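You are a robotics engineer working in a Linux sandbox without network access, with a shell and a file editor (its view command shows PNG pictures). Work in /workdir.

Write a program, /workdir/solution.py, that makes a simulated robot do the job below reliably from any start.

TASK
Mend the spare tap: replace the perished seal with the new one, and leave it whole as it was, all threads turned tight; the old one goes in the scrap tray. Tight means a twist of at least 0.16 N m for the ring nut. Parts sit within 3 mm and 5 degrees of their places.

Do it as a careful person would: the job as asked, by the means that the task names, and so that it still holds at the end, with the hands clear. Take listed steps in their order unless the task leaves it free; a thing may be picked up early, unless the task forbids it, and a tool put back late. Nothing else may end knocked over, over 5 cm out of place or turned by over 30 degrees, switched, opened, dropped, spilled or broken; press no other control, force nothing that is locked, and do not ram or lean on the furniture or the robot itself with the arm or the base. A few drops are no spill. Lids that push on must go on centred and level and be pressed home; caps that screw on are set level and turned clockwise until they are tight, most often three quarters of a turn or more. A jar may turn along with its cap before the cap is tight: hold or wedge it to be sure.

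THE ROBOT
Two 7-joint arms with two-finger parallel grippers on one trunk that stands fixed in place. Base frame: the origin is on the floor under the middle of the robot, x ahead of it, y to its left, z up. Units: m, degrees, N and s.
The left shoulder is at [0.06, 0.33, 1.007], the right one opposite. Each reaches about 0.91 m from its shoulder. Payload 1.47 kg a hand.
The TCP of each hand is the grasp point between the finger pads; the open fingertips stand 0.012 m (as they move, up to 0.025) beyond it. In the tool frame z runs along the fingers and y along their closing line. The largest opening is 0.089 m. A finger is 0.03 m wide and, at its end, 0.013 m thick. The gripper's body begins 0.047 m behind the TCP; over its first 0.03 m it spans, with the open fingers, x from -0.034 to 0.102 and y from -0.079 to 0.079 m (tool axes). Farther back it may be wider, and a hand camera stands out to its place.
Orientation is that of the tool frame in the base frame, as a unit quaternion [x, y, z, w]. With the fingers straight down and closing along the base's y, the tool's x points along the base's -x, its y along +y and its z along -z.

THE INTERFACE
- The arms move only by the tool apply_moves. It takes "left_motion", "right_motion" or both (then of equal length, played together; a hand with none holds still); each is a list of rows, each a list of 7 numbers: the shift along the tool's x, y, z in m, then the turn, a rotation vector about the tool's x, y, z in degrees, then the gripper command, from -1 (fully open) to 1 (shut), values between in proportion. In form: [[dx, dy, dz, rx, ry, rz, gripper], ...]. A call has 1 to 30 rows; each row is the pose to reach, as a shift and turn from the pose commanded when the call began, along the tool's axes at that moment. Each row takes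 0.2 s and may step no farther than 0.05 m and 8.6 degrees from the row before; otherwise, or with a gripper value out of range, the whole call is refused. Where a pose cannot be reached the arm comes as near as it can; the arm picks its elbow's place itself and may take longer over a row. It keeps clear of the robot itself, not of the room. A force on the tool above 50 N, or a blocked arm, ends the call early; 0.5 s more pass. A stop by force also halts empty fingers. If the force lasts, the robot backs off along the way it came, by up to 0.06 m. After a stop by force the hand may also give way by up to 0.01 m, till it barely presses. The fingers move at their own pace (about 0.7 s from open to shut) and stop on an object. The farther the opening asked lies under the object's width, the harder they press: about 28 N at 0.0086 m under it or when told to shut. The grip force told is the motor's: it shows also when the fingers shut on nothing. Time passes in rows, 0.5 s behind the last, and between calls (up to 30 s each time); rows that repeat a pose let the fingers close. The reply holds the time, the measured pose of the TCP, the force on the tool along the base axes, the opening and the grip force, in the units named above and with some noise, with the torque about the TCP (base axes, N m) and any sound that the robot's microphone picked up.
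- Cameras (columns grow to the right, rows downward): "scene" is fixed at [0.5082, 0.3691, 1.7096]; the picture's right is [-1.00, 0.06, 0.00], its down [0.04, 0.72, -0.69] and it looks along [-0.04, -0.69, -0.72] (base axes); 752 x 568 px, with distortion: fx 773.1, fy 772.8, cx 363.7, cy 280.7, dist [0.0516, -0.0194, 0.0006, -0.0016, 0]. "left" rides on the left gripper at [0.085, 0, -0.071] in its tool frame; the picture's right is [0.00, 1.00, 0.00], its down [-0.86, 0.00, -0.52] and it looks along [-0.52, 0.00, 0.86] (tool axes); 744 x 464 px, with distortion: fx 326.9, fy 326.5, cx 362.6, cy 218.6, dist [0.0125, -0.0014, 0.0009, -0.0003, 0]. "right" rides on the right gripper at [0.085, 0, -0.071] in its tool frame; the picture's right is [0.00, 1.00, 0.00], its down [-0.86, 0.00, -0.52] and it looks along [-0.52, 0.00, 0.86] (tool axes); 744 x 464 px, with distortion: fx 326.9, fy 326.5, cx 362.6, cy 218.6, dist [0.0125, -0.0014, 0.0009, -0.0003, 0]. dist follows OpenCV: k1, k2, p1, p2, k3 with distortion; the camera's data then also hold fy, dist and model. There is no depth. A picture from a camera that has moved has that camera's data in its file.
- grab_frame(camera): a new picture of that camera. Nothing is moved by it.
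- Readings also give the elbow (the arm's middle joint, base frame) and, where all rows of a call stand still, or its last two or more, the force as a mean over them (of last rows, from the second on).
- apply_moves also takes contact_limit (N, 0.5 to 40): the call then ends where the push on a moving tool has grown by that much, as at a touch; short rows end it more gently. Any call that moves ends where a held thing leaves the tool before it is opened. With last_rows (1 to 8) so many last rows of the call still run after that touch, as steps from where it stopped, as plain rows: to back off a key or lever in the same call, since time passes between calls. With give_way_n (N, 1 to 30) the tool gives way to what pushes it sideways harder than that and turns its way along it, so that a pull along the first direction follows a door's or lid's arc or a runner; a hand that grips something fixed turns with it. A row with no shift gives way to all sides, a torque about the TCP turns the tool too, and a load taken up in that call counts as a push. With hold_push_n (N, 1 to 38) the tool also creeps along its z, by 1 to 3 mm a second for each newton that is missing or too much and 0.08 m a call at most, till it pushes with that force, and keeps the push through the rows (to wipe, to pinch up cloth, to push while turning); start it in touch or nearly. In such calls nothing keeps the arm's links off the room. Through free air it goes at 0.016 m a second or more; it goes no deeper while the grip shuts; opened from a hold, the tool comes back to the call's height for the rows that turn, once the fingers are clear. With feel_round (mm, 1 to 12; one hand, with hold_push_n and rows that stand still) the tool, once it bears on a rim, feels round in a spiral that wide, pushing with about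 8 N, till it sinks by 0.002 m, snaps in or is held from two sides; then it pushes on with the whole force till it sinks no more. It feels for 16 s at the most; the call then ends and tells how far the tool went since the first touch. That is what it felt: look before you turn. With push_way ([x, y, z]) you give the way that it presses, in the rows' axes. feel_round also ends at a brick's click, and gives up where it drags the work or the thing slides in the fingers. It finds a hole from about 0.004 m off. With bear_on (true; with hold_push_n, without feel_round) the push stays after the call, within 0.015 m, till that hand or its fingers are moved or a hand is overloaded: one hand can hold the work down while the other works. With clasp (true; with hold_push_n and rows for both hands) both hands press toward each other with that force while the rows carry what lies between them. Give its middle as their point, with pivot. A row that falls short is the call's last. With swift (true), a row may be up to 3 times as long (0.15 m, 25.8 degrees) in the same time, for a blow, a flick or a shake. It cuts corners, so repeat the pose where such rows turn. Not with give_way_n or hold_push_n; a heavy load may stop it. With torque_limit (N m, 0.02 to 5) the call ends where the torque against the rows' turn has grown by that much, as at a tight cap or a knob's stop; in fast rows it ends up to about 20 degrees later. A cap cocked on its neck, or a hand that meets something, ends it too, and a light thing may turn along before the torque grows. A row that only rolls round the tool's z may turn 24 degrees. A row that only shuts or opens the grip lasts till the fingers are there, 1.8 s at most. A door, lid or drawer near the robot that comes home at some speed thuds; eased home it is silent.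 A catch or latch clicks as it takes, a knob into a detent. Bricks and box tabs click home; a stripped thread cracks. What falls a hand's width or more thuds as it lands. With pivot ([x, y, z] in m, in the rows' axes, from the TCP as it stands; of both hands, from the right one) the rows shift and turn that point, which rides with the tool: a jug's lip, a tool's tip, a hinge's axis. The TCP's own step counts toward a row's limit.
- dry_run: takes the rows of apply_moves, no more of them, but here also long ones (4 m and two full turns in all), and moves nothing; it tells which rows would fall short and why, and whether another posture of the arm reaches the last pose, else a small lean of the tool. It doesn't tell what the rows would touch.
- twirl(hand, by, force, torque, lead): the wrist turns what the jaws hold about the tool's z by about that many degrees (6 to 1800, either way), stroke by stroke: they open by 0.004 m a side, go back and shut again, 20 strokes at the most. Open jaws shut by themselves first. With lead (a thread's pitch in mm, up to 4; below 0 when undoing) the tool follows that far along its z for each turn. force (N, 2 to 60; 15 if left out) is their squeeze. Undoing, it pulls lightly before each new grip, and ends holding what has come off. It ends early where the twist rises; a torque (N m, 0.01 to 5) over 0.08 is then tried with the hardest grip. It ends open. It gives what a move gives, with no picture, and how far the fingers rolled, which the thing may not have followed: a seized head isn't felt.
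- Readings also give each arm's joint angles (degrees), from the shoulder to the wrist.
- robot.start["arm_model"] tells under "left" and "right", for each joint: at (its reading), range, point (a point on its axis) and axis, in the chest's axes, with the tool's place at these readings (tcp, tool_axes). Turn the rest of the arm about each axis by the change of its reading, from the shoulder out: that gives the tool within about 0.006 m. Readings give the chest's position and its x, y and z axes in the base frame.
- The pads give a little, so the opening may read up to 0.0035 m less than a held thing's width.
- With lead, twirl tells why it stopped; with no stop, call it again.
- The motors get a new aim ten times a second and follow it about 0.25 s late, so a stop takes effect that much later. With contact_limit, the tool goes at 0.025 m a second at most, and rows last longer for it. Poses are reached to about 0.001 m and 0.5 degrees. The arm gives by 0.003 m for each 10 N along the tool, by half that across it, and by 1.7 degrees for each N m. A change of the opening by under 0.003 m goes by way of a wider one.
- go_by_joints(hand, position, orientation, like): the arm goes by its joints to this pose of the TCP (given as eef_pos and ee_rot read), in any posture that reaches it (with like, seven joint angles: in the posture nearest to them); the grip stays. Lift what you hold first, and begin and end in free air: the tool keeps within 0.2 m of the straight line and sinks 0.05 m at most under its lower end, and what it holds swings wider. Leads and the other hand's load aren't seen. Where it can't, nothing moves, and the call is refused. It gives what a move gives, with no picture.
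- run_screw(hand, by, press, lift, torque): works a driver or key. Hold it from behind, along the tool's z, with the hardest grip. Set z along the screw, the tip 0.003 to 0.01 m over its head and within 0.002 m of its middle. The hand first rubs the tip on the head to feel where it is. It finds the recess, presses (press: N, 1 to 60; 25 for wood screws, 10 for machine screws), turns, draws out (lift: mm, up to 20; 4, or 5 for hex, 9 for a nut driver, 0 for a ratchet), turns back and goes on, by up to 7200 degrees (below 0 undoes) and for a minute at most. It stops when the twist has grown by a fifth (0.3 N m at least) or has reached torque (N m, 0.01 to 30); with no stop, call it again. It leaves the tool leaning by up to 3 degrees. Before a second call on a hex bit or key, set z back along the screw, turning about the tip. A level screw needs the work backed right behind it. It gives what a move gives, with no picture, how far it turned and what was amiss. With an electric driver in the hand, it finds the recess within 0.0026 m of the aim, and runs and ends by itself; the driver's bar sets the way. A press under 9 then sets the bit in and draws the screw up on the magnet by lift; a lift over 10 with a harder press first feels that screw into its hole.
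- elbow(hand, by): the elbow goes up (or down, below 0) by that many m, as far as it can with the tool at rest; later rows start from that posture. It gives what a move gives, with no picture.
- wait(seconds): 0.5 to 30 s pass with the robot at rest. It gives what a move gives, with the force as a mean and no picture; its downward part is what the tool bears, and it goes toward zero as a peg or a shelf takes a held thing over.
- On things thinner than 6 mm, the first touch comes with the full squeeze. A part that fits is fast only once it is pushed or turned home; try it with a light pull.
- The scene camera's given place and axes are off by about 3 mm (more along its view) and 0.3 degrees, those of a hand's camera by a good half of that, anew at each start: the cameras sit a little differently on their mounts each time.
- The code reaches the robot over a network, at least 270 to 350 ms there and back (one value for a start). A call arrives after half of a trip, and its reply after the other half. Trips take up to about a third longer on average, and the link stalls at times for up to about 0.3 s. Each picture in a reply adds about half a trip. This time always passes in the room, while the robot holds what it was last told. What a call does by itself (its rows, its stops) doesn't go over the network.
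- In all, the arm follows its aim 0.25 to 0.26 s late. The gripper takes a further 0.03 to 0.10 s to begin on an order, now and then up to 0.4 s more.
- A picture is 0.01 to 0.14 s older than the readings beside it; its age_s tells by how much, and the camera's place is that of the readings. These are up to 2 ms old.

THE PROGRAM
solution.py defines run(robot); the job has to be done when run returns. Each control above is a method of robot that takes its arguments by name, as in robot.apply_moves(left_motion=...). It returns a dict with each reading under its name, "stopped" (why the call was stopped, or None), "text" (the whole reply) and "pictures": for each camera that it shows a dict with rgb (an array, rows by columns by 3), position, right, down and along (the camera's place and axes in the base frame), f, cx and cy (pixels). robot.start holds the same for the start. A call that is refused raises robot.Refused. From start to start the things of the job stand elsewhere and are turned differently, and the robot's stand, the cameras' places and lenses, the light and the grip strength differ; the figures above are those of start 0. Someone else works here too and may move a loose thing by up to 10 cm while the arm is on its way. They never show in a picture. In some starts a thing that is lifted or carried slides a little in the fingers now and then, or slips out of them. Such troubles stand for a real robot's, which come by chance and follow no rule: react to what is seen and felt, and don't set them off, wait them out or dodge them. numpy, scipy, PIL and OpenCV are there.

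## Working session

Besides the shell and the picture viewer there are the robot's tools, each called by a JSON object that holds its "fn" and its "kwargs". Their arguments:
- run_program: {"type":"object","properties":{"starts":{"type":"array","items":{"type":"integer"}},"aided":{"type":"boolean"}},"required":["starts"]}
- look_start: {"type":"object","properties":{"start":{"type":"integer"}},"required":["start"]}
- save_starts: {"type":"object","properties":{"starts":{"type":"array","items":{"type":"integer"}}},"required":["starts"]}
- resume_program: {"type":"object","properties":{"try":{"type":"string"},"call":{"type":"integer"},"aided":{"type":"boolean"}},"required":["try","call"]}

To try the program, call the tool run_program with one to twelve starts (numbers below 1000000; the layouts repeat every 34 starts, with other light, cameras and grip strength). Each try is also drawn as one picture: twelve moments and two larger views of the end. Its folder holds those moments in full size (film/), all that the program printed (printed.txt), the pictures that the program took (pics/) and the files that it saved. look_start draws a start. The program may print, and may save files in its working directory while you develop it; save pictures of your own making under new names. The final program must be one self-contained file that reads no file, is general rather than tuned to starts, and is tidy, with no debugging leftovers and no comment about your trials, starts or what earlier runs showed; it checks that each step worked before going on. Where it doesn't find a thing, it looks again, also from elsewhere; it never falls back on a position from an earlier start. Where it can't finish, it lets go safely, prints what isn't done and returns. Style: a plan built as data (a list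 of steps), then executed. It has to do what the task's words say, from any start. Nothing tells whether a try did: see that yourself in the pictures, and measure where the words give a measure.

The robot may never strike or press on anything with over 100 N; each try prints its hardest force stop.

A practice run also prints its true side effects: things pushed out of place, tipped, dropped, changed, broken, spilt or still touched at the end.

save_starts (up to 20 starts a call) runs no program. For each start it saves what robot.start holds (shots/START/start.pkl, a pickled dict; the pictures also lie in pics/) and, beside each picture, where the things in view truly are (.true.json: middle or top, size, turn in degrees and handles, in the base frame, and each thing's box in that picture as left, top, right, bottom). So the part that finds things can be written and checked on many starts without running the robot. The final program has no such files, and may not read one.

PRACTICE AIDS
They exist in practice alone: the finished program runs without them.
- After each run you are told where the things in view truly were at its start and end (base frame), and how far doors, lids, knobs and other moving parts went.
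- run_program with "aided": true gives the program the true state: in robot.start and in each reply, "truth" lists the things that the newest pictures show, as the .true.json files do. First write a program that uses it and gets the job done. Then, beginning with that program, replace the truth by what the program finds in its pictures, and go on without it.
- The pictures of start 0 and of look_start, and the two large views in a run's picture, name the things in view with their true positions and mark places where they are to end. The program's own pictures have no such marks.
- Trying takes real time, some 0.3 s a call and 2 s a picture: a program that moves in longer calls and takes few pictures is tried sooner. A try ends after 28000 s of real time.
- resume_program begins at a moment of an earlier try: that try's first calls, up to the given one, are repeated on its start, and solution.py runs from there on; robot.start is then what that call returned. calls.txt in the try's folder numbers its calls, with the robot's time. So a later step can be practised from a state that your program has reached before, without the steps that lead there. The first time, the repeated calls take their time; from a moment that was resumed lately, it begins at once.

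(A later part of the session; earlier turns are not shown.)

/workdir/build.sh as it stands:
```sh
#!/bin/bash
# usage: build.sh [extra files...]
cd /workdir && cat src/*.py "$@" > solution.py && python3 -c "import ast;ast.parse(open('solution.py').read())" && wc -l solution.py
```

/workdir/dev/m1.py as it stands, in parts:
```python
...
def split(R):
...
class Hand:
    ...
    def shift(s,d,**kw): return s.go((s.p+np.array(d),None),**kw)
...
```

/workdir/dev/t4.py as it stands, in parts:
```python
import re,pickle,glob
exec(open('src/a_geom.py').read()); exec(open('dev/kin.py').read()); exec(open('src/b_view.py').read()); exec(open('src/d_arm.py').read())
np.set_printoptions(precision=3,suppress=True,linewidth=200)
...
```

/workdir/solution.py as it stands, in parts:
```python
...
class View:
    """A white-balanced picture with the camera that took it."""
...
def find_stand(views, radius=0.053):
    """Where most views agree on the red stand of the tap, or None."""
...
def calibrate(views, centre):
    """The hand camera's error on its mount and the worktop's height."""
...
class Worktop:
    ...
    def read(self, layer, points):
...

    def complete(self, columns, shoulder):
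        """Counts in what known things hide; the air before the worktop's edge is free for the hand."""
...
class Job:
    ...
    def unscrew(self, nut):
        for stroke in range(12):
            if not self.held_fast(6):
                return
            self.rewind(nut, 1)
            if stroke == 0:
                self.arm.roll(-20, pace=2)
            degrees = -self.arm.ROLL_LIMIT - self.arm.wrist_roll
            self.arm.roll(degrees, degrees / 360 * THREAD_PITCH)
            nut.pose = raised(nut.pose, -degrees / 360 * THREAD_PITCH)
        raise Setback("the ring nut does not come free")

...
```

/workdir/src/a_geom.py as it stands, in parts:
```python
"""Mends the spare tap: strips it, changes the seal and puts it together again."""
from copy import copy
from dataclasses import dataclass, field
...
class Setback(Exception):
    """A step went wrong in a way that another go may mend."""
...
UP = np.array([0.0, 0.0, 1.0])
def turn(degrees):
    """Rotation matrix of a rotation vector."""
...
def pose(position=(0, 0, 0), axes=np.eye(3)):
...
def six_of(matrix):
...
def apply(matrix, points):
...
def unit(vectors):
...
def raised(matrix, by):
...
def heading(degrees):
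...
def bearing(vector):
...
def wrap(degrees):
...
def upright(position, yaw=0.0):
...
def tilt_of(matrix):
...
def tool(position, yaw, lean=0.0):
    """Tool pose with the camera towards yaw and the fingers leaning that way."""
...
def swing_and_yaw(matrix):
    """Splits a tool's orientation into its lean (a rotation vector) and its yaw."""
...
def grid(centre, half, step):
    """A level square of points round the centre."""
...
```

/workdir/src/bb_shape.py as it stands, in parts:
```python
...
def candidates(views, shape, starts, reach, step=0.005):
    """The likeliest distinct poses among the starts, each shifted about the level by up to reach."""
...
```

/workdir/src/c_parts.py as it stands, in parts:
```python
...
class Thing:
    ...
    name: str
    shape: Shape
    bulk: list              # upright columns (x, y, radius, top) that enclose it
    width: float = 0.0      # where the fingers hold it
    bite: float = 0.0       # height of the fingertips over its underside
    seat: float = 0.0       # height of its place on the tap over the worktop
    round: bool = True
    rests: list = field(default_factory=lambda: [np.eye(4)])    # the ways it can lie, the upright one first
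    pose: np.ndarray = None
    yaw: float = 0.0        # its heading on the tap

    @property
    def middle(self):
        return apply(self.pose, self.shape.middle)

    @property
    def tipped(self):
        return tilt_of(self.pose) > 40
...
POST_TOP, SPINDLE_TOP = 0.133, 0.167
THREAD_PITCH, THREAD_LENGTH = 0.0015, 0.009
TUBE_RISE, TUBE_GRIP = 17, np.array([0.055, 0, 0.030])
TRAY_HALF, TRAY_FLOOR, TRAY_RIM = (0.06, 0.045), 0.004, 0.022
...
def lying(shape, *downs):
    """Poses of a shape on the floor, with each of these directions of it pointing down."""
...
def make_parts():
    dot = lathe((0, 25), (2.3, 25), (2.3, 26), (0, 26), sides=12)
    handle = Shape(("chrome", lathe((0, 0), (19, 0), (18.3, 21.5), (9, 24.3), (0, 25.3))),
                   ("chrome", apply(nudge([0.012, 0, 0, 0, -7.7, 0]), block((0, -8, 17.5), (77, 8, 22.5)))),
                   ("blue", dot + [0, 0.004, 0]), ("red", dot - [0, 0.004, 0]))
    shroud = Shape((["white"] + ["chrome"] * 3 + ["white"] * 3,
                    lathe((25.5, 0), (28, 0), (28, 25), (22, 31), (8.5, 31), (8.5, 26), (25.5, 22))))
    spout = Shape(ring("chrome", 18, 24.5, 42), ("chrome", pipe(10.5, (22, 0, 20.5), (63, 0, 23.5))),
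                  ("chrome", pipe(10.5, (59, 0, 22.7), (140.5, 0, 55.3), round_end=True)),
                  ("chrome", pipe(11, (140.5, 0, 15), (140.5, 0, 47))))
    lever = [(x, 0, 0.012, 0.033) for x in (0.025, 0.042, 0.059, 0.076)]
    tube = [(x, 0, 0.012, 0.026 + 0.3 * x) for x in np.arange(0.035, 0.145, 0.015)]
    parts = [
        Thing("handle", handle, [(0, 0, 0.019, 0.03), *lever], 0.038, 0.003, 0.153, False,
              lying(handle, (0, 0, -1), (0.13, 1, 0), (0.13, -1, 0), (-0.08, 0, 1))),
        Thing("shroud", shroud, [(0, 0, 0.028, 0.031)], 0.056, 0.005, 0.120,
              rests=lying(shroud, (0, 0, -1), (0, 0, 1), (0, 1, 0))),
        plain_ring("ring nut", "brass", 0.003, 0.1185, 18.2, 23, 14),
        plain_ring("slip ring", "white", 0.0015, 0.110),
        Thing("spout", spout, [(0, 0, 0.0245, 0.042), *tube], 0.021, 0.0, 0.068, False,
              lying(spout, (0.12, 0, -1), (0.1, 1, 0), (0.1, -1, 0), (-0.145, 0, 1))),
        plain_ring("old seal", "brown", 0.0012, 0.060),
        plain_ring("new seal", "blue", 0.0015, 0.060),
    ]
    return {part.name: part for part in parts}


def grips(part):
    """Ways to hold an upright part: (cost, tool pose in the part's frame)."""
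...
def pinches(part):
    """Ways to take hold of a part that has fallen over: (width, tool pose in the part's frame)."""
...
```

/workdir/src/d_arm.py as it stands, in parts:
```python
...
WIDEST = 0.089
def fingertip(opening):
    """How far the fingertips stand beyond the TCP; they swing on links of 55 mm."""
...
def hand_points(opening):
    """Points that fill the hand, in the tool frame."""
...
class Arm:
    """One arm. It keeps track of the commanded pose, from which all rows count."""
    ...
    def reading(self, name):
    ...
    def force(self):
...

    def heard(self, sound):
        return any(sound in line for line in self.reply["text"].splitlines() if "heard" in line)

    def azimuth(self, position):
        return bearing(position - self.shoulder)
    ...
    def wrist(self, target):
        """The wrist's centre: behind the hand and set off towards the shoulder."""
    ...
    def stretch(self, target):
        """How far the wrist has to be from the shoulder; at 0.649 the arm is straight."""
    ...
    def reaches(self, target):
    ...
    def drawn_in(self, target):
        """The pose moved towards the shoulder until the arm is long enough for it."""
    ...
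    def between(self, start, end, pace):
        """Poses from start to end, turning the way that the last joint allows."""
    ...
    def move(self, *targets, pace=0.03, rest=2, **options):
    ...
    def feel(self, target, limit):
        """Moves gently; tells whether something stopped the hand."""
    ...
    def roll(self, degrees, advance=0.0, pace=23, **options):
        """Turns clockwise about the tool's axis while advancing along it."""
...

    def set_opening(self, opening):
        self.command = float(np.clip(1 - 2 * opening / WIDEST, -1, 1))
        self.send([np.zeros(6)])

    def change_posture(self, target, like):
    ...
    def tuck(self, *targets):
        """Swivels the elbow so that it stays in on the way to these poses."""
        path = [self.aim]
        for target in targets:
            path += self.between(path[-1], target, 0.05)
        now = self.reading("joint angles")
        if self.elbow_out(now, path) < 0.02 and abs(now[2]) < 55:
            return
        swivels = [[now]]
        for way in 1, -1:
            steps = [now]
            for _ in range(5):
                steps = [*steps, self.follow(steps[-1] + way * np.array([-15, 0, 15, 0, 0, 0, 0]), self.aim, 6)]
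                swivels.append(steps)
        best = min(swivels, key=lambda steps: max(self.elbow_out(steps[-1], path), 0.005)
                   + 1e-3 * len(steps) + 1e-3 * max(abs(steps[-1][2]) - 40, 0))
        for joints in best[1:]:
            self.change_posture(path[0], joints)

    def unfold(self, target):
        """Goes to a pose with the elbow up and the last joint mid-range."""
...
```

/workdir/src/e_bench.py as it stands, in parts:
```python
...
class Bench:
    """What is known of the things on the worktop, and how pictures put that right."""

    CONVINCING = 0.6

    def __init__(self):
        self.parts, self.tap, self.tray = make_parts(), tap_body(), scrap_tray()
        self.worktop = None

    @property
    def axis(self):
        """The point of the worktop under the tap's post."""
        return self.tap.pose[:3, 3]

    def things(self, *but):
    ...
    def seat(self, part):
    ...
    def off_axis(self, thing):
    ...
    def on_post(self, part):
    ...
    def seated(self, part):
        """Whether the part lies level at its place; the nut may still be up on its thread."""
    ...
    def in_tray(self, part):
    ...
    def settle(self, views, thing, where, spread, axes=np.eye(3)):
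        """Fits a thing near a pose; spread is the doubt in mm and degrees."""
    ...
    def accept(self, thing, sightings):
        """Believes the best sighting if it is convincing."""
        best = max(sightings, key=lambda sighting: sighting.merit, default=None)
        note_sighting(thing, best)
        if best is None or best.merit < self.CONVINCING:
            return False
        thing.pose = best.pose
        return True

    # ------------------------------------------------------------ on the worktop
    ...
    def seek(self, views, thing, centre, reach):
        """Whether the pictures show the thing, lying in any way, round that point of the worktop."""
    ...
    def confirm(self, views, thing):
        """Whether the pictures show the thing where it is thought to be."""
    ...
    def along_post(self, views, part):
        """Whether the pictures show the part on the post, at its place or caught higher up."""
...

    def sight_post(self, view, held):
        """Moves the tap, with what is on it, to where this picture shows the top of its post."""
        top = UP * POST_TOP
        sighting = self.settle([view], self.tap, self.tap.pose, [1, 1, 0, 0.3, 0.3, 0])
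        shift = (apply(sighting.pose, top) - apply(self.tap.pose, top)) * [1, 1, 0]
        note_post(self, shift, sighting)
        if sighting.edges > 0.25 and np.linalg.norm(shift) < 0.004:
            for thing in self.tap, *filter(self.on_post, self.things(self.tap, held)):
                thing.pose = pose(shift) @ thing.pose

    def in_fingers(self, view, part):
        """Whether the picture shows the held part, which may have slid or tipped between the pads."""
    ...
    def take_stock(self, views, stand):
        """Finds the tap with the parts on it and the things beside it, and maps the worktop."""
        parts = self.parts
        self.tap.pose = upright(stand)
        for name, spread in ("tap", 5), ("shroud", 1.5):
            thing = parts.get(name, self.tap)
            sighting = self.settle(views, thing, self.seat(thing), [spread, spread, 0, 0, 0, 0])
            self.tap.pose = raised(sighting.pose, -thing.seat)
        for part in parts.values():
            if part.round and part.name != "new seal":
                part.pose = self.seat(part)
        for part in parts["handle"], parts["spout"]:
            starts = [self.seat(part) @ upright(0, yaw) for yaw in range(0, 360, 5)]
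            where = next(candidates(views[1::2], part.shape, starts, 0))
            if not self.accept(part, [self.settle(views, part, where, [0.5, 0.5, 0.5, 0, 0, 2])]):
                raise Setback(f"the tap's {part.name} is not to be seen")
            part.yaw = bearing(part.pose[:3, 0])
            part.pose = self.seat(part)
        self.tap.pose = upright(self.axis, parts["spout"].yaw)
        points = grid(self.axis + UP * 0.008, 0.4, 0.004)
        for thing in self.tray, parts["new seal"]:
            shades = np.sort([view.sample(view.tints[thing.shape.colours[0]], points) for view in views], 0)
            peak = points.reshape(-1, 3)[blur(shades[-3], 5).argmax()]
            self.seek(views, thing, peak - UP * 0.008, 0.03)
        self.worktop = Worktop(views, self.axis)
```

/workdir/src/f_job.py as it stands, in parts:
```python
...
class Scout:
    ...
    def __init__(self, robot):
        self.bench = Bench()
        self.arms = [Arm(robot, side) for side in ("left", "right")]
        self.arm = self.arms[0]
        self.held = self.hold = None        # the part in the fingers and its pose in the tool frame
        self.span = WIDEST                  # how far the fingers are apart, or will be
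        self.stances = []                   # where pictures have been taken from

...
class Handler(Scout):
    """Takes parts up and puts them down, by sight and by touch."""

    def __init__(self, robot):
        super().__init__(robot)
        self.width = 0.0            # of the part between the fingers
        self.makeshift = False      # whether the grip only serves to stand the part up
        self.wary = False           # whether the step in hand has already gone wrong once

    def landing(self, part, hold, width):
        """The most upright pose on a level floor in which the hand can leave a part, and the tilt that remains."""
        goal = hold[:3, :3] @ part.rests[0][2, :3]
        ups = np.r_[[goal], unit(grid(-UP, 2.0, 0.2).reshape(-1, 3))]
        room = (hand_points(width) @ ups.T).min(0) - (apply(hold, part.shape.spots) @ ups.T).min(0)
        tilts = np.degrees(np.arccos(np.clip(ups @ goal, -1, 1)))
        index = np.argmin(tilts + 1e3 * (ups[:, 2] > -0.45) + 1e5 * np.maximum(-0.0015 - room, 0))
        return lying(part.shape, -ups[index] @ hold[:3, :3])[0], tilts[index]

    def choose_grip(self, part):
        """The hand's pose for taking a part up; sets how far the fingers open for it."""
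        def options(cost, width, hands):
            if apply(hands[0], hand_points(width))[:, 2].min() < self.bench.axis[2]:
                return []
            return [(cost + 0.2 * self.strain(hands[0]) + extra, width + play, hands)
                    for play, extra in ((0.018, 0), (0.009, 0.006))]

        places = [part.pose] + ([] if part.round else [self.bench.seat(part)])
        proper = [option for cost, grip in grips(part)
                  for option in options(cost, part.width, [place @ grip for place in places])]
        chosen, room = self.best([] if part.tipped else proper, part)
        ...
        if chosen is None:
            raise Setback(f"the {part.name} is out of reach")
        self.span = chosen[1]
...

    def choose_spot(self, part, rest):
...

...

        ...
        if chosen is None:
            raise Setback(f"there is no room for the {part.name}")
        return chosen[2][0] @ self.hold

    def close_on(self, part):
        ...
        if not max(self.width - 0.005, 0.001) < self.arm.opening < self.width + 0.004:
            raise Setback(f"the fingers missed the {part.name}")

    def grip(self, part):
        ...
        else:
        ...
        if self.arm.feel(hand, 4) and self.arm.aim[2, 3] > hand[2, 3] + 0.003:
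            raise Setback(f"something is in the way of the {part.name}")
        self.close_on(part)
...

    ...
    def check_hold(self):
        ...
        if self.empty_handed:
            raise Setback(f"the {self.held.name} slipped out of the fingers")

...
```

```bash
cd /workdir; rm src/f_job.py; cat > src/f_scout.py <<'EOF'


# ---------------------------------------------------------------- finding room and finding things

@dataclass
class Option:
    """One way of doing something: the poses that the hand must take, and how its fingers stand."""

    cost: float
    hands: list
    width: float
    play: float = 0.014
    room: float = -np.inf


class Scout:
    """Moves the working arm about the bench without touching anything, and looks for things."""

    def __init__(self, robot):
        self.bench = Bench()
        self.arms = [Arm(robot, side) for side in ("left", "right")]
        self.arm = self.arms[0]
        self.held = self.hold = None    # the part in the fingers and its pose in the tool frame
        self.width = 0.056              # of the part that the fingers hold, held last or are about to hold
        self.wary = False               # whether the step in hand has already gone wrong once
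        self.stances = []               # where pictures have been taken from

    def gaps(self, points, but=None):
        """How far each point is beside and above each column."""
        columns = self.bench.columns(but, self.held)
        beside = np.linalg.norm(points[:, None, :2] - columns[:, :2], axis=-1) - columns[:, 2]
        return beside, points[:, None, 2] - columns[:, 3]

    def clearance(self, hand, opening, but):
        points, worktop = apply(hand, hand_points(opening)), self.bench.worktop
        forearm = self.arm.wrist(hand) + heading(self.arm.azimuth(hand[:3, 3]) - 90 * self.arm.hand_sign) * 0.11
        unknown = worktop.read(worktop.headroom, np.r_[points, [forearm]]).min() - 0.01
        return min(np.maximum(*self.gaps(points, but)).min(), unknown)

    def over(self, hand):
        """The pose straight over this one from which the hand and its load can travel."""
        points = hand_points(self.width)
        if self.held:
            points = np.r_[points, apply(self.hold, self.held.shape.spots)]
        points = apply(hand, points)
        beside, above = self.gaps(points)
        floor = self.bench.axis[2] + 0.078 - points[:, 2].min()
        return raised(hand, max(floor, (0.009 - above[beside < 0.05]).max(initial=0)))

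    def usable(self, hand):
        return self.arm.reaches(hand) and self.arm.reaches(self.over(hand))

    def strain(self, hand):
        """A small cost that keeps the arm away from its limits."""
        return 0.002 * (self.arm.twist(hand) / 180) ** 2 + 0.1 * max(self.arm.stretch(hand) - 0.53, 0)

    def best(self, options, but):
        """The option that leaves the most room for the least cost; one without poses if none is within reach."""
        ample, top, chosen = 0.015, -np.inf, Option(0, [], self.width)
        for option in sorted(options, key=lambda option: option.cost):
            if ample - option.cost <= top:
                break
            if all(map(self.usable, option.hands)):
                option.room = min(ample, *(self.clearance(hand, option.width + option.play, but) for hand in option.hands))
                worth = option.room + 3 * min(option.room, 0) - option.cost
                if worth > top:
                    top, chosen = worth, option
        return chosen

    def travel(self, target):
        """Goes to a pose no higher than the things on the way make it necessary."""
        path = [self.arm.aim, *self.arm.between(self.arm.aim, target, 0.03)]
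        level = np.array([each[2, 3] for each in path])
        needed = np.array([self.over(raised(each, self.bench.axis[2] - each[2, 3]))[2, 3] for each in path])
        needed[[0, -1]] = np.maximum(needed, level)[[0, -1]]
        heights = np.minimum(np.maximum.accumulate(needed), np.maximum.accumulate(needed[::-1])[::-1])
        way = [self.arm.drawn_in(raised(each, by)) for each, by in zip(path, heights - level)]
        if heights[0] > level[0] + 0.002:
            self.arm.move(way[0])
        self.arm.tuck(target, raised(target, -0.07))
        self.arm.move(*way[1:], target, pace=0.02 if self.held else 0.04)

    def look(self):
        view = self.arm.look()
        self.stances.append(view.pose[:3, 3])
        if self.held:
            self.held.pose = view.hand @ self.hold
        return view

    def face(self, point, thing, leans=(0, 20, 40)):
        """Whether the camera could be brought to bear on that point, from a side not tried lately."""
        around = point + heading(np.arange(0, 360, 60)) * 0.045 + UP * 0.01
        options = []
        for yaw, lean in product(range(0, 360, 30), leans):
            camera = tool(0, yaw, lean) @ self.arm.camera
            hand = self.over(tool(point - apply(camera, np.array([0, -0.05, 0.27])), yaw, lean))
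            eye = (hand @ self.arm.camera)[:3, 3]
            sights = np.linspace(around, eye, 25).reshape(-1, 3)
            blocked = (np.maximum(*self.gaps(sights, thing)).min(1) < 0).reshape(25, -1).any(0).mean()
            fresh = min([np.linalg.norm(eye - other) for other in self.stances[-5:]] + [0.12])
            options.append(Option(0.012 * blocked - 0.1 * fresh + 0.5 * self.strain(hand), [hand], self.width))
        chosen = self.best(options, None)
        if chosen.room > 0.005:
            self.travel(chosen.hands[0])
        return chosen.room > 0.005

    def look_twice(self, point, thing, **how):
        return [self.look() for _ in range(2) if self.face(point, thing, **how)]

    def inspect(self, thing):
        """Whether a thing is where it is thought to be, or at least on the post if it was over that."""
        bench = self.bench
        if bench.confirm([self.look()], thing):
            return True
        if bench.off_axis(thing) > 0.06 or bench.height(thing) < 0.05:
            return False
        views = self.look_twice(bench.axis + UP * 0.12, thing, leans=(0, 55))
        return bool(views) and bench.along_post(views, thing)

    def hunt(self, thing):
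        """Looks over ever farther patches of the worktop, from two sides each."""
        bench = self.bench
        last = bench.axis if thing.pose is None else np.r_[thing.middle[:2], bench.axis[2]]
        patches = sorted(grid(last, 0.4, 0.2).reshape(-1, 3), key=lambda patch: np.linalg.norm(patch - last))
        for patch in patches[:21]:
            if bench.worktop.read(bench.worktop.margin, patch) > -0.08:
                if bench.seek(self.look_twice(patch, thing), thing, patch, 0.125):
                    return
        if not bench.seated(thing):
            raise Setback(f"the {thing.name} is nowhere to be seen")

    def locate(self, thing):
        if self.bench.seated(thing) and not self.wary:
            self.bench.sight_post(self.look(), None)
        elif not self.inspect(thing):
            self.hunt(thing)

    def arrive(self, thing, choose):
        """Goes over the hand's pose chosen for a thing, and chooses anew if the thing turns out to be elsewhere."""
        for _ in range(4):
            hand, was = choose(), thing.pose
            self.travel(self.over(hand))
            self.locate(thing)
            if abs(apply(thing.pose, thing.shape.spots) - apply(was, thing.shape.spots)).max() < 0.008:
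                hand = thing.pose @ np.linalg.inv(was) @ hand
                self.travel(self.over(hand))
                return hand
        raise Setback(f"the {thing.name} is hard to make out")
EOF
cat > src/g_handler.py <<'EOF'


# ---------------------------------------------------------------- handling the parts

class Handler(Scout):
    """Takes parts up and puts them down, by sight and by touch."""

    def __init__(self, robot):
        super().__init__(robot)
        self.first_hold = None      # the part's pose in the tool frame when it was gripped
        self.makeshift = False      # whether the grip is only good for standing the part up again

    def hand_for(self, where):
        """The hand's pose that has the held part at that pose."""
        return where @ np.linalg.inv(self.hold)

    @staticmethod
    def landing(part, hold, width):
        """The most upright pose on a level floor in which the hand can leave a part, and the tilt that remains."""
        goal = hold[:3, :3] @ part.rests[0][2, :3]
        ups = np.r_[[goal], unit(grid(-UP, 2.0, 0.2).reshape(-1, 3))]
        room = (hand_points(width) @ ups.T).min(0) - (apply(hold, part.shape.spots) @ ups.T).min(0)
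        tilts = np.degrees(np.arccos(np.clip(ups @ goal, -1, 1)))
        index = np.argmin(tilts + 1e3 * (ups[:, 2] > -0.45) + 1e5 * np.maximum(-0.002 - room, 0))
        return lying(part.shape, -ups[index] @ hold[:3, :3])[0], tilts[index]

    def choose_grip(self, part):
        """The hand's pose for taking a part up; the fingers open for it with the next move."""
        def options(cost, width, hands):
            if apply(hands[0], hand_points(width))[:, 2].min() > self.bench.axis[2]:
                for play, extra in (0.018, 0), (0.009, 0.006):
                    yield Option(cost + 0.2 * self.strain(hands[0]) + extra, hands, width, play)

        def proper():
            places = [part.pose] + ([] if part.round else [self.bench.seat(part)])
            for cost, grip in grips(part):
                yield from options(cost, part.width, [place @ grip for place in places])

        def makeshift():
            for width, grip in pinches(part):
                if (part.pose @ grip)[2, 2] < -0.5 and self.arm.reaches(part.pose @ grip):
                    yield from options(3e-4 * self.landing(part, np.linalg.inv(grip), width)[1], width, [part.pose @ grip])

        chosen, self.makeshift = self.best([] if part.tipped else proper(), part), False
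        if chosen.room < -0.002 and not self.bench.seated(part):
            other = self.best(makeshift(), part)
            if other.room > chosen.room + 0.002:
                chosen, self.makeshift = other, True
        if not chosen.hands:
            raise Setback(f"the {part.name} is out of reach")
        self.width = chosen.width
        self.arm.ask_opening(chosen.width + chosen.play)
        return chosen.hands[0]

    def choose_spot(self, part, rest):
        """The hand's pose that leaves the held part on bare worktop, well apart from everything else."""
        bench, spout = self.bench, self.bench.parts["spout"]
        columns = np.r_[bench.columns(part), spout.columns(bench.seat(spout))]

        def margin(points):
            return bench.worktop.read(bench.worktop.margin, points)

        def space(points):
            beside = np.linalg.norm(points[:, None, :2] - columns[:, :2], axis=-1) - columns[:, 2]
            return np.minimum(beside.min(1), margin(points))

        spots = grid(bench.axis, 0.36, 0.015).reshape(-1, 3)
        spots = spots[space(spots) > 0.05]
        far = np.linalg.norm((spots - self.arm.shoulder)[:, :2], axis=1) - 0.58
        costs = (0.05 * np.linalg.norm(spots - bench.axis, axis=1) + 0.1 * np.maximum(far, 0)
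                 + 0.1 * np.maximum(0.15 - margin(spots), 0))
        likely = np.argsort(costs + 0.15 * np.maximum(0.09 - space(spots), 0))[:400]
        options, next_grip = [], next(grips(part))[1]
        for index, yaw in product(likely, range(0, 360, 30)):
            stand = upright(spots[index], yaw) @ rest
            hand = self.hand_for(stand)
            if self.arm.reaches(hand) and (part.round or tilt_of(rest) > 40 or self.arm.reaches(stand @ next_grip)):
                room = space(apply(stand, np.array(part.bulk)[:, [0, 1, 3]])).min()
                if room > 0.045 and self.arm.stretch(raised(hand, 0.15)) < 0.635:
                    cost = costs[index] + 0.15 * max(0.09 - room, 0) + 0.5 * self.strain(hand)
                    options.append(Option(cost, [hand], self.width, 0.018))
        chosen = self.best(options, part)
        if not chosen.hands:
            raise Setback(f"there is no room for the {part.name}")
        return chosen.hands[0]

    def choose_drop(self, part):
        """The hand's pose that leaves the held ring in the tray, dipped if the hand would meet the rim."""
        middle, options = self.bench.tray.pose[:3, 3] + UP * TRAY_FLOOR, []
        for yaw, dip in product(range(0, 360, 15), (0, 10, 20)):
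            across = self.hand_for(upright(0, yaw))[:3, 1]
            stand = pose(middle + UP * part.width / 2 * np.sin(np.radians(dip)), turn(-across * dip) @ turn(UP * yaw))
            options.append(Option(dip * 1e-4 + self.strain(self.hand_for(stand)), [self.hand_for(stand)], self.width))
        chosen = self.best(options, part)
        if not chosen.hands:
            raise Setback("the scrap tray is out of reach")
        return chosen.hands[0]

    # ------------------------------------------------------------ gripping and letting go

    @property
    def gripping(self):
        return max(self.width - 0.007, 0.001) < self.arm.opening < self.width + 0.004

    def close_on(self, part, hand):
        """Shuts the fingers, which centre the part between them."""
        self.arm.set_opening(0)
        if not self.gripping:
            raise Setback(f"the fingers missed the {part.name}")
        self.held, self.hold = part, np.linalg.inv(self.arm.measured) @ part.pose
        self.hold[1, 3] = (np.linalg.inv(hand) @ part.pose)[1, 3]
        self.first_hold = self.hold

    def grip(self, part):
        hand = self.arrive(part, lambda: self.choose_grip(part))
        if self.arm.aim[2, 3] > hand[2, 3] + 0.06:
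            self.arm.move(raised(hand, 0.045), rest=0)
        if self.arm.feel(hand, 4) and self.arm.aim[2, 3] > hand[2, 3] + 0.003:
            raise Setback(f"something is in the way of the {part.name}")
        self.close_on(part, hand)

    def check_hold(self):
        self.held.pose = self.arm.measured @ self.hold
        if not self.gripping:
            raise Setback(f"the {self.held.name} slipped out of the fingers")

    def measure_hold(self):
        """Sees how the part lies in the fingers; gives the picture."""
        self.check_hold()
        view = self.look()
        if self.bench.in_fingers(view, self.held):
            self.hold = np.linalg.inv(view.hand) @ self.held.pose
        pads = UP * (fingertip(self.width) - 0.005)
        slide = self.hold @ np.linalg.inv(self.first_hold)
        self.makeshift |= np.linalg.norm(apply(slide, pads) - pads) > 0.007 or np.linalg.norm(six_of(slide)[3:]) > 20
        note_hold(self, view)
        return view

    def release(self):
        part, self.held = self.held, None
        part.pose = self.arm.measured @ self.hold
        self.arm.set_opening(self.width + 0.014)
        if self.makeshift:
            self.arm.move(self.arm.aim @ pose(UP * -0.035), pace=0.015)
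        self.arm.move(self.over(self.arm.aim), pace=0.02)

    def set_down(self, hand):
        """Lowers the held part from over that pose of the hand until it touches, and lets go."""
        self.arm.move(raised(hand, 0.018), pace=0.02, rest=0)
        self.arm.feel(raised(hand, -0.008), 2.5)
        self.check_hold()
        if self.arm.aim[2, 3] > hand[2, 3] + 0.0055:
            raise Setback(f"the {self.held.name} touches down too early")
        self.release()

    def put_aside(self, part):
        rest, tilt = self.landing(part, self.hold, self.width)
        hand = self.choose_spot(part, rest)
        self.travel(self.over(hand))
        self.set_down(hand)
        if tilt > 10:
            self.hunt(part)
        else:
            self.locate(part)

    # ------------------------------------------------------------ along the post

    def held_fast(self, pull):
        """Whether the gripped part resists a pull."""
        return self.arm.feel(raised(self.arm.aim, 0.008), pull)

    def centre_by_touch(self):
        """Brings the held part's bore midway between the places where it touches the post."""
        for way in heading(swing_and_yaw(self.arm.aim)[1] + np.array([0, 90])):
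            start, touches = self.arm.aim, []
            for side in 1, -1:
                self.arm.move(pose(way * side * 0.009) @ start, pace=0.002, contact_limit=1.5)
                touches.append((self.arm.measured - start)[:3, 3] @ way)
            note("   touches", np.multiply(touches, 1000))
            self.arm.move(pose(way * np.mean(touches)) @ start)

    def lift(self, part):
        if not self.bench.on_post(part):
            self.arm.move(self.over(self.arm.aim), pace=0.015)
            return
        if self.wary and not part.snaps and self.bench.seated(part):
            self.arm.move(raised(self.arm.aim, 0.003))
            self.centre_by_touch()
        if self.arm.feel(self.over(self.arm.aim), 30 if part.snaps else 6):
            raise Setback(f"the {part.name} catches on the post")

    def line_up(self, part, height):
        """Brings the held part over the post, by a picture that shows both; gives the hand's pose at that height."""
        def hand_at(yaw):
            return self.hand_for(upright(self.bench.axis + UP * height, yaw))

        yaws = range(0, 360, 15) if part.round else [part.yaw]
        chosen = self.best([Option(self.strain(hand_at(yaw)), [hand_at(yaw)], self.width) for yaw in yaws], part)
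        self.makeshift |= chosen.room < -0.003 and self.hold is not self.first_hold and not self.wary
        if not chosen.hands:
            self.makeshift = True
            raise Setback(f"the {part.name} cannot be put on in this grip")
        yaw, top = bearing((chosen.hands[0] @ self.hold)[:3, 0]), self.over(chosen.hands[0])
        beside = [self.over(pose(heading(swing_and_yaw(top)[1] + side) * 0.055) @ top) for side in (90, -90)]
        self.travel(min(beside, key=self.arm.stretch))
        self.bench.sight_post(self.measure_hold(), part)
        if self.makeshift:
            raise Setback(f"the {part.name} has shifted in the fingers")
        self.arm.move(self.over(hand_at(yaw)), pace=0.02)
        return hand_at(yaw)

    def thread_on(self, part, height):
        """Lowers the held part over the post, to that height or until it sits."""
        hand = self.line_up(part, height)
        note_aim(self, hand)
        if self.wary and not part.snaps and not self.arm.feel(raised(hand, POST_TOP + 0.004 - height), 2.5):
            self.centre_by_touch()
            hand = raised(self.arm.aim, (hand - self.arm.aim)[2, 3])
        self.arm.feel(raised(hand, -0.004), 2.5)
        note_aim(self, hand)
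        self.check_hold()
        if self.bench.height(part) > height + 0.0032:
            raise Setback(f"the {part.name} catches on the post")

    def press_home(self, part):
        self.arm.feel(raised(self.arm.aim, -0.007), 12)
        self.arm.move(raised(self.arm.aim, (self.arm.measured - self.arm.aim)[2, 3]))
        if not self.held_fast(2):
            raise Setback(f"the {part.name} does not snap on")

    # ------------------------------------------------------------ the thread

    def rewind(self, nut, end, height):
        """Lets go of the nut, rolls the wrist to one end of its range and grips again with the fingertips so high."""
        self.held = None
        self.arm.set_opening(nut.width + 0.012)
        self.arm.roll(end * self.arm.ROLL_LIMIT - self.arm.wrist_roll)
        nut.pose = upright(self.bench.axis + UP * self.bench.height(nut))
        hand = tool(self.bench.axis + UP * (height + fingertip(nut.width)), swing_and_yaw(self.arm.aim)[1])
        self.arm.move(hand)
        self.close_on(nut, hand)

    def unscrew(self, nut):
        for stroke in range(12):
            if not self.held_fast(6):
                return
            self.rewind(nut, 1, self.bench.height(nut) + nut.bite)
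            if stroke == 0:
                self.arm.roll(-20, pace=2)
            degrees = -self.arm.ROLL_LIMIT - self.arm.wrist_roll
            self.arm.roll(degrees, degrees / 360 * THREAD_PITCH)
            nut.pose = raised(nut.pose, -degrees / 360 * THREAD_PITCH)
        raise Setback("the ring nut does not come free")

    def snug(self):
        """Turns on by small steps; tells whether the twist rises well beyond what tight means."""
        twists = []
        while len(twists) < 20 and self.arm.wrist_roll < self.arm.ROLL_LIMIT + 2:
            self.arm.roll(2)
            twists.append(self.arm.reading("torque")[2])
            if len(twists) > 1 and not 0.06 < np.mean(twists[-2:]) < 1.5 * TIGHT:
                return np.mean(twists[-2:]) > TIGHT
        return len(twists) > 10 and np.mean(twists[-6:]) > 1.2 * TIGHT

    def screw_on(self, nut):
        """One stroke, slow near the thread's end; tells whether the nut has come tight."""
        self.rewind(nut, -1, nut.seat + 0.0045)
        for _ in range(8):
            start = self.arm.wrist_roll
            if start > self.arm.ROLL_LIMIT - 25:
                break
            pace = 23 if self.bench.height(nut) > nut.seat + 0.0035 else 6.2
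            degrees = min(self.arm.ROLL_LIMIT - start, 27.5 * pace)
            stopped = self.arm.roll(degrees, pace=pace, hold_push_n=3, torque_limit=0.1)
            nut.pose = raised(nut.pose, (start - self.arm.wrist_roll) / 360 * THREAD_PITCH)
            if stopped and self.snug():
                return True
        return False
EOF
cat > src/h_job.py <<'EOF'


# ---------------------------------------------------------------- the job

class Job(Handler):
    """The steps of the repair. Each checks its own result, and can be begun again after a setback."""

    # ahead of the tap, to its left and over it (m); the hand's twist and lean (degrees)
    VIEWPOINTS = [(-0.05, -0.19, 0.28, 0, 28), (-0.05, 0, 0.28, 0, 28), (-0.03, 0.14, 0.28, 0, 28),
                  (-0.03, 0, 0.24, -90, 0), (-0.03, 0, 0.24, 90, 0), (-0.03, 0, 0.24, 160, 0)]

    def __init__(self, robot):
        super().__init__(robot)
        self.first_views = [View(picture) for picture in robot.start["pictures"].values()]

    def find_tap(self):
        """Roughly where the tap's stand is; if the first pictures do not show it, both hands look round."""
        for twist in 90, 0, -90, None:
            stand = find_stand(self.first_views)
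            if stand is not None or twist is None:
                break
            for arm in self.arms:
                arm.move(tool(arm.aim[:3, 3], arm.azimuth(arm.aim[:3, 3]) + twist, 20), rest=3)
                self.first_views.append(arm.look())
        if stand is None:
            raise Setback("the tap is nowhere to be seen")
        return stand

    def survey(self):
        """Takes the nearer arm for the work, and with its camera takes stock of the bench."""
        stand, bench = self.find_tap(), self.bench
        arm, idle = sorted(self.arms, key=lambda arm: np.linalg.norm(arm.shoulder - stand))
        rests = [idle.shoulder + heading(idle.azimuth(idle.aim[:3, 3]) - idle.hand_sign * by) * 0.28 for by in range(0, 120, 5)]
        rest = next((each for each in rests if np.linalg.norm((each - stand)[:2]) > 0.47), rests[-1])
        idle.move(tool(np.r_[rest[:2], idle.aim[2, 3]], idle.azimuth(rest) + idle.twist(idle.aim)), pace=0.04, rest=0)
        self.arm, views, azimuth = arm, [], arm.azimuth(stand)
        arm.unfold(tool(arm.shoulder * [1, 1, 0] + heading(azimuth) * 0.40 + UP * (stand[2] + 0.33), azimuth, 12))
        for ahead, left, height, twist, lean in self.VIEWPOINTS:
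            position = stand + heading(azimuth) * ahead + heading(azimuth + 90) * left + UP * height
            target = arm.drawn_in(tool(position, arm.azimuth(position) + twist + 20 * self.wary * (twist < 100), lean))
            arm.tuck(target)
            arm.move(target, pace=0.04, rest=3)
            views.append(arm.look())
        arm.mount, level = calibrate(views, stand)
        bench.take_stock(views, np.r_[stand[:2], level])
        bench.worktop.complete(bench.columns(), arm.shoulder)
        for thing in bench.tray, bench.parts["new seal"]:
            if thing.pose is None:
                self.hunt(thing)
                bench.worktop.complete(bench.columns(), arm.shoulder)

    def pick(self, part):
        """Gets a part into the fingers and clear of everything, from wherever it is."""
        if self.held is not part:
            self.grip(part)
            if part.name == "ring nut" and self.bench.on_post(part):
                self.unscrew(part)
            self.lift(part)
        self.measure_hold()

    def fetch(self, part):
        """Picks a part up in a proper grip, standing it up first if need be."""
        for _ in range(5):
            self.pick(part)
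            if not self.makeshift:
                return
            self.put_aside(part)
        raise Setback(f"the {part.name} will not stand upright")

    def take_off(self, part):
        self.pick(part)
        self.put_aside(part)

    def scrap(self, part):
        tray = self.bench.tray
        if self.held is None and self.bench.in_tray(part):
            self.face(tray.middle, part, leans=(10, 25))
            self.locate(tray)
        else:
            self.fetch(part)
            self.set_down(self.arrive(tray, lambda: self.choose_drop(part)))
            part.pose = upright(np.r_[part.middle[:2], self.bench.axis[2] + TRAY_FLOOR])
        self.locate(part)
        if not self.bench.in_tray(part):
            raise Setback(f"the {part.name} is not in the tray")

    def put_on(self, part):
        """The new seal is let go below the thread and slides the last bit, as the palm would meet the spindle."""
        sits = part.seat + THREAD_LENGTH * (part.name == "ring nut")
        self.fetch(part)
        self.thread_on(part, POST_TOP - 0.026 if part.name == "new seal" else sits)
        if part.snaps:
            self.press_home(part)
        self.release()
        part.pose = raised(self.bench.seat(part), sits - part.seat)
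        self.inspect(part)
        if not self.bench.seated(part):
            raise Setback(f"the {part.name} is not down on its seat")

    def tighten(self, nut):
        if self.wary and self.held is None:
            self.locate(nut)
        if self.held or not self.bench.seated(nut):
            self.put_on(nut)
        self.grip(nut)
        tight = any(self.screw_on(nut) for _ in range(12))
        self.release()
        nut.pose = self.bench.seat(nut)
        self.inspect(nut)
        if self.bench.height(nut) > nut.seat + 0.0045:
            self.take_off(nut)
            raise Setback("the ring nut does not run down its thread")
        if not tight:
            raise Setback("the ring nut does not come tight")

    def straighten(self, part):
        """Swings the spout or the handle back to where it pointed, should it have turned."""
        for _ in range(3):
            if not (self.face(part.middle, part) and self.bench.sight_heading([self.look()], part)):
                raise Setback(f"the {part.name} is hard to make out")
            off = wrap(bearing(part.pose[:3, 0]) - part.yaw)
            note("   heading off", off)
            if abs(off) < 2.5:
                return
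            self.grip(part)
            offs = np.linspace(off, 0, int(abs(off) / 4) + 2)[1:]
            self.arm.move(*(self.hand_for(self.bench.seat(part) @ upright(0, each)) for each in offs), contact_limit=12)
            self.release()
        raise Setback(f"the {part.name} does not stay straight")

    def stand_back(self):
        azimuth = self.arm.azimuth(self.bench.axis)
        self.travel(tool(self.arm.shoulder * [1, 1, 0] + heading(azimuth) * 0.33 + UP * (self.bench.axis[2] + 0.32), azimuth))

    def recover(self):
        """Gets the hand clear, with its part if that is still in the fingers and comes along."""
        if self.bench.worktop is None:
            return
        if self.held and not self.gripping:
            self.held.pose, self.held = self.arm.measured @ self.hold, None
        if self.held is None:
            self.arm.set_opening(self.width + 0.014)
            self.arm.move(self.arm.drawn_in(self.over(self.arm.aim)), pace=0.02)
        elif self.arm.feel(self.arm.drawn_in(self.over(self.arm.aim)), 10):
            self.release()

    def give_up(self):
        """Puts down what the hand holds and takes the hand away."""
        if self.held:
            self.put_aside(self.held)
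        if self.bench.worktop is not None:
            self.stand_back()


PLAN = [
    ("look the bench over", Job.survey),
    ("take the handle off", Job.take_off, "handle"),
    ("take the shroud off", Job.take_off, "shroud"),
    ("undo the ring nut", Job.take_off, "ring nut"),
    ("take the slip ring off", Job.take_off, "slip ring"),
    ("take the spout off", Job.take_off, "spout"),
    ("put the old seal in the scrap tray", Job.scrap, "old seal"),
    ("fit the new seal", Job.put_on, "new seal"),
    ("put the spout back", Job.put_on, "spout"),
    ("put the slip ring back", Job.put_on, "slip ring"),
    ("put the ring nut back", Job.put_on, "ring nut"),
    ("turn the ring nut tight", Job.tighten, "ring nut"),
    ("see that the spout points as before", Job.straighten, "spout"),
    ("put the shroud back", Job.put_on, "shroud"),
    ("put the handle back", Job.put_on, "handle"),
    ("see that the handle points as before", Job.straighten, "handle"),
    ("see that the old seal is still in the tray", Job.scrap, "old seal"),
    ("take the hand away", Job.stand_back),
]
GOES = 7


def carry_out(robot, job, words, step, *names):
    """Whether a step got done, at the first go or a later one."""
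    for go in range(GOES):
        note("STEP", words, go)
        try:
            job.wary = go > 0
            if job.wary or step is Job.give_up:
                job.recover()
            step(job, *(job.bench.parts[name] for name in names))
            return True
        except (Setback, robot.Refused) as trouble:
            print(f"Setback ({words}): {trouble}")
    return False


def run(robot):
    job = Job(robot)
    for index, step in enumerate(PLAN):
        if not carry_out(robot, job, *step):
            carry_out(robot, job, "let go safely", Job.give_up)
            print("Not done:", "; ".join(words for words, *_ in PLAN[index:]))
            return
    print("The tap is mended.")
EOF
python3 - <<'EOF'
def sub(f,a,b):
    s=open(f).read(); assert a in s,(f,a); open(f,'w').write(s.replace(a,b,1))
f='src/d_arm.py'
sub(f,'''    def set_opening(self, opening):
        self.command = float(np.clip(1 - 2 * opening / WIDEST, -1, 1))
''','''    def ask_opening(self, opening):
        self.command = float(np.clip(1 - 2 * opening / WIDEST, -1, 1))

    def set_opening(self, opening):
        self.ask_opening(opening)
''')
sub(f,'''        for joints in best[1:]:
            self.change_posture(path[0], joints)
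''','''        with suppress(self.robot.Refused):
            for joints in best[1:]:
                self.change_posture(path[0], joints)
''')
sub(f,'''    def heard(self, sound):
        return any(sound in line for line in self.reply["text"].splitlines() if "heard" in line)

''','')
sub('src/a_geom.py','from copy','from contextlib import suppress\nfrom copy')
f='src/c_parts.py'
sub(f,'''    pose: np.ndarray = None
''','''    snaps: bool = False     # whether it is a push fit
    pose: np.ndarray = None
''')
sub(f,'''(0.13, -1, 0), (-0.08, 0, 1))),''','''(0.13, -1, 0), (-0.08, 0, 1)), snaps=True),''')
sub(f,'''(0, 0, 1), (0, 1, 0))),''','''(0, 0, 1), (0, 1, 0)), snaps=True),''')
sub(f,'''THREAD_PITCH, THREAD_LENGTH = 0.0015, 0.009''','''THREAD_PITCH, THREAD_LENGTH, TIGHT = 0.0015, 0.009, 0.16''')
f='src/e_bench.py'
sub(f,'''    CONVINCING = 0.6

''','')
sub(f,'''        best = max(sightings, key=lambda sighting: sighting.merit, default=None)
        note_sighting(thing, best)
        if best is None or best.merit < self.CONVINCING:
            return False
        thing.pose = best.pose
        return True
''','''        note_sighting(thing, max(sightings, key=lambda sighting: sighting.merit, default=None))
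        convincing = [sighting for sighting in sightings if sighting.merit > 0.6 and sighting.edges > 0.33]
        if convincing:
            thing.pose = max(convincing, key=lambda sighting: sighting.merit).pose
        return bool(convincing)
''')
sub(f,'''    def sight_post(self''','''    def sight_heading(self, views, part):
        """Whether the pictures show which way the seated spout or handle points."""
        starts = [self.seat(part) @ upright(0, yaw) for yaw in range(0, 360, 5)]
        where = next(candidates(views[-3:], part.shape, starts, 0))
        return self.accept(part, [self.settle(views, part, where, [0.7, 0.7, 0.7, 0, 0, 2])])

    def sight_post(self''')
sub(f,'''            starts = [self.seat(part) @ upright(0, yaw) for yaw in range(0, 360, 5)]
            where = next(candidates(views[1::2], part.shape, starts, 0))
            if not self.accept(part, [self.settle(views, part, where, [0.5, 0.5, 0.5, 0, 0, 2])]):
''','''            if not self.sight_heading(views, part):
''')
sub(f,'views[-3:]','views')
sub('src/g_handler.py','''        self.makeshift |= chosen.room < -0.003 and self.hold is not self.first_hold and not self.wary
''','')
EOF
cat > dev/hooks.py <<'EOF'


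# ---- dev hooks
import pickle, time, builtins
np.set_printoptions(precision=4, suppress=True, linewidth=220)
TRUE = {'handle': 'tap handle', 'shroud': 'tap shroud', 'ring nut': 'ring nut', 'slip ring': 'slip ring', 'spout': 'swivel spout', 'old seal': 'perished seal', 'new seal': 'new seal', 'scrap tray': 'scrap tray'}
OFF = {'handle': [.034, 0, .0165], 'spout': [.0635, 0, .033], 'scrap tray': [0, 0, .011]}
THINGS, SHOTS, CALLS, JOB, AXIS = {}, [], [0], [None], []
def note(*a):
    with open('log.txt', 'a') as f: builtins.print(*a, file=f)
def print(*a):
    note('!!', *a); builtins.print(f'#{CALLS[0]}', ' '.join(map(str, a))[:130])
def true_err(thing, P):
    t = THINGS.get(TRUE.get(thing.name))
    if not t: return None, None
    return (apply(P, np.array(OFF.get(thing.name, [0, 0, thing.bulk[0][3] / 2]))) - t['centre']) * 1000, t.get('tilt')
def note_sighting(thing, s):
    if s is None: return note('   sight', thing.name, None)
    e, tilt = true_err(thing, s.pose)
    note('   sight', thing.name, s.pose[:3, 3], f't{tilt_of(s.pose):.0f} y{bearing(s.pose[:3, 0]):.1f}', np.round([s.edges, s.colour, s.visible, s.merit], 2), *([] if e is None else ['err', e.round(1), f'T{tilt}']))
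def note_post(b, shift, s):
    e = (b.axis + shift)[:2] - AXIS if AXIS else np.zeros(2)
    note('   post', (shift[:2] * 1000).round(1), np.round([s.edges, s.colour, s.visible], 2), 'err', (e * 1000).round(1))
def note_hold(job, view):
    slide = six_of(job.hold @ np.linalg.inv(job.first_hold)); d = (job.hold - job.first_hold)[:3, 3] * 1000
    note('   hold', job.held.name, d.round(1), slide[3:].round(1), job.makeshift)
def note_aim(job, hand):
    note('   aim', ((job.arm.measured - hand)[:3, 3] * 1000).round(1))
class Proxy:
    def __init__(s, robot): s._r = robot; s.start = robot.start; s.Refused = robot.Refused
    def __getattr__(s, name):
        def call(**kw):
            r = getattr(s._r, name)(**kw); CALLS[0] += 1; j = JOB[0]
            if name == 'grab_frame':
                THINGS.clear(); THINGS.update({t['name']: t for t in r.get('truth', [])})
                if not AXIS and 'perished seal' in THINGS: AXIS[:] = THINGS['perished seal']['centre'][:2]
                SHOTS.append(dict(call=CALLS[0], camera=kw['camera'], truth=dict(THINGS), mount=j.arm.mount, nominal=j.arm.camera, op=j.arm.opening, held=j.held and j.held.name, hold=j.hold,
                                  poses={t.name: t.pose for t in j.bench.things()}, yaws={n: p.yaw for n, p in j.bench.parts.items()}))
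                pickle.dump(SHOTS, open('shots.pkl', 'wb')); note(CALLS[0], 'pic', len(SHOTS) - 1)
            elif name != 'dry_run':
                h = kw.get('hand') or ('left' if 'left_motion' in kw else 'right'); rows = kw.get(h + '_motion', [])
                M = pose(r[h + '_eef_pos'], Rotation.from_quat(r[h + '_ee_rot']).as_matrix()); sw, yaw = swing_and_yaw(M)
                extra = [l[:70] for l in r['text'].split('\n') if not l.startswith(('left_', 'right_', 'chest', 'clock', 'left joints', 'right joints', 'stops so far'))]
                note(CALLS[0], f"[{r['clock']:.0f}]", len(rows), ''.join(k[0] for k in kw if not k.endswith('motion')), M[:3, 3], f'y{yaw:.0f} l{np.linalg.norm(sw):.0f}', 'F', np.round(r.get(h + '_mean force', r[h + '_force']), 1), 'T', r[h + '_torque'][2], 'op', r[h + '_opening'], 'q', np.round(r[h + '_joint angles']).astype(int)[[1, 2, 6]], *extra)
            return r
        return call
_init = Job.__init__
def _dev_init(self, robot): _init(self, robot); JOB[0] = self
Job.__init__ = _dev_init
_run = run
def run(robot):
    try: _run(Proxy(robot))
    except SystemExit: print('exit')
    except Exception as e:
        import traceback; note(traceback.format_exc()); print('CRASH', repr(e)[:150])
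EOF
./build.sh dev/hooks.py; python3 -m pyflakes solution.py 2>/dev/null | head; cat dev/mock.py
```

```text
1682 solution.py
import sys,json,pickle,time,glob
exec(''.join(open(f).read() for f in sorted(glob.glob('src/*.py'))))
np.set_printoptions(precision=3,suppress=True,linewidth=200)
def note(*a): pass
class R:
    def __init__(s,st): s.start=st
def layout(s):
    th={}
    for c in ['scene','left','right']:
        for t in json.load(open(f'shots/{s}/pics/000_{c}.true.json'))['things']: th[t['name']]=t
    return th
class Fake(Arm):
    def send(s,rows,**o):
        j=s.job; a=s.aim
        for r in rows:
            h=a@nudge(np.array(r))
            if 'contact_limit' in o and j.held and h[2,3]<a[2,3]:
                P=h@j.hold; near=np.hypot(*(P[:2,3]-j.tap[:2,3]))<.02
                if P[2,3]<(.9+j.held.seat if near else .9+j.held.rest[2,3])-.0005: return True
            s.aim=h; s.rows+=1; s.q=s.follow(s.q,h); L=s.linkage(s.q); e=s.hand_sign*(s.shoulder-L[1][3])[1]
            if e>s.eo[0]: s.eo=(round(float(e),3),s.step)
            if (s.q<s.model['range'][:,0]).any() or (s.q>s.model['range'][:,1]).any(): s.lim.add((str(s.step),int(np.argmax(np.maximum(s.model['range'][:,0]-s.q,s.q-s.model['range'][:,1])))+1))
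            s.ez=min(s.ez,L[1][3][2])
            if j.tap is None: continue
            if not s.reaches(h): s.far+=1
            c=np.maximum(*j.gaps(apply(h,hand_points(j.held.width if j.held else .06)),j.held or s.target)).min()
            if c<s.worst[0]: s.worst=(c,s.step)
        return False
    def set_opening(s,o): s.op=o
    def reading(s,n): return s.q if n=='joint angles' else Arm.reading(s,n)
    def change_posture(s,t,like): s.q=np.array(like); s.aim=t; s.tucks+=1
    def look(s): return None
    opening=property(lambda s:s.target.width if s.op==0 else s.op)
def mock(s,draw=None):
    st=pickle.load(open(f'shots/{s}/start.pkl','rb')); th=layout(s); j=Job(R(st))
    T=np.r_[th['perished seal']['centre'][:2],.9]; rot=45 if T[1]>0 else 0
    j.arm=a=Fake(j.robot,'left' if rot else 'right'); a.job=j; a.rows=a.far=0; a.worst=(1,''); a.op=.089
    a.tucks=0; a.eo=(0,''); a.lim=set(); a.step='survey'; a.ez=9; azimuth=a.azimuth(T); arm=a; stand=T
    src=open('src/f_job.py').read(); import textwrap; views=[]
    exec(textwrap.dedent(src[src.index('        arm.unfold('):src.index('        arm.mount, level')]),dict(globals(),arm=a,stand=T,azimuth=azimuth,views=[],self=j))
    j.tap=upright(T,90+rot); j.tray=upright(np.r_[th['scrap']['top'][:2],.9],th['scrap']['yaw'])
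    j.parts['spout'].yaw=90+rot; j.parts['handle'].yaw=180+rot
    for p in j.parts.values(): p.pose=j.seat(p)
    j.parts['new seal'].pose=upright(np.r_[th['new seal']['centre'][:2],.9])
    w=j.worktop=Worktop.__new__(Worktop); w.points=grid(T,.5,.002); L=apply(np.linalg.inv(upright(T,rot)),w.points)
    w.bare=(L[...,0]>-.165)&(L[...,0]<.22)&(L[...,1]>-.43)&(L[...,1]<.35); w.complete(j.columns(),a.shoulder)
    log=[]
    def approach(p):
        h=j.choose_grip(p); j.travel(j.over(h)); log.append((p.name[:3],'g',round(np.linalg.norm(swing_and_yaw(h)[0])),round(j.clearance(h,p.width+.018,p)*1000))); return h
    j.approach=approach; j.measure_hold=j.check_hold; j.unscrew=lambda p:None; j.locate=lambda p:None; j.held_fast=lambda x:True
    t0=time.time(); snap=None
    for step,*n in PLAN[1:]:
        if step is Job.tighten: continue
        a.step=(step.__name__,n); a.target=j.parts[n[0]] if n else None
        try: step(j,*(j.parts[x] for x in n))
        except Exception as e: print('  FAIL',a.step,repr(e)); break
        if step is Job.scrap: snap=j.columns()
    print(s,'rows',a.rows,'far',a.far,'tucks',a.tucks,a.eo,a.lim,round(a.ez,2),'worst',round(a.worst[0]*1000),'t %.1f'%(time.time()-t0),[l for l in log if (l[2] and l[0] not in ('old','spo')) or l[3]<6])
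    im=np.repeat((w.bare*60+(w.headroom>0)*40).astype(np.uint8)[...,None],3,2).copy()
    for x,y,r,t in (snap if snap is not None else j.columns()): cv2.circle(im,(int((y-T[1]+.5)/.002),int((x-T[0]+.5)/.002)),int(r/.002),(255,255,0),1)
    n=th['new seal']['centre']; cv2.circle(im,(int((n[1]-T[1]+.5)/.002),int((n[0]-T[0]+.5)/.002)),12,(255,100,0),2)
    return im[::-1,::-1][100:380,100:480]
ss=[int(x) for x in sys.argv[1:]] or range(34)
ims=[mock(s) for s in ss]; ims+=[ims[0]*0]*(-len(ims)%5)
cv2.imwrite('/tmp/m.png',np.vstack([np.hstack(ims[i:i+5]) for i in range(0,len(ims),5)]))
```

```bash
cd /workdir; python3 - <<'EOF'
def sub(f,a,b):
    s=open(f).read(); assert a in s,(f,a); open(f,'w').write(s.replace(a,b,1))
f='src/f_scout.py'
sub(f,'''        options = []
        for yaw, lean in product(range(0, 360, 30), leans):
            camera = tool(0, yaw, lean) @ self.arm.camera
            hand = self.over(tool(point - apply(camera, np.array([0, -0.05, 0.27])), yaw, lean))
''','''        ahead = np.array([0, -0.18, 1]) * (0.27 - 0.6 * (point - self.bench.axis)[2])
        options = []
        for yaw, lean in product(range(0, 360, 30), leans):
            hand = self.over(tool(point - apply(tool(0, yaw, lean) @ self.arm.camera, ahead), yaw, lean))
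''')
EOF
cat > dev/probe.py <<'EOF'
_lift = Handler.lift
def _probe_lift(self, part):
    if part.snaps and self.bench.seated(part):
        for _ in range(10):
            self.arm.move(raised(self.arm.aim, 0.002))
            if _ > 1 and self.arm.force[2] > -0.8: break
    _lift(self, part)
Handler.lift = _probe_lift
EOF
./build.sh dev/hooks.py dev/probe.py
```

```text
1690 solution.py
```

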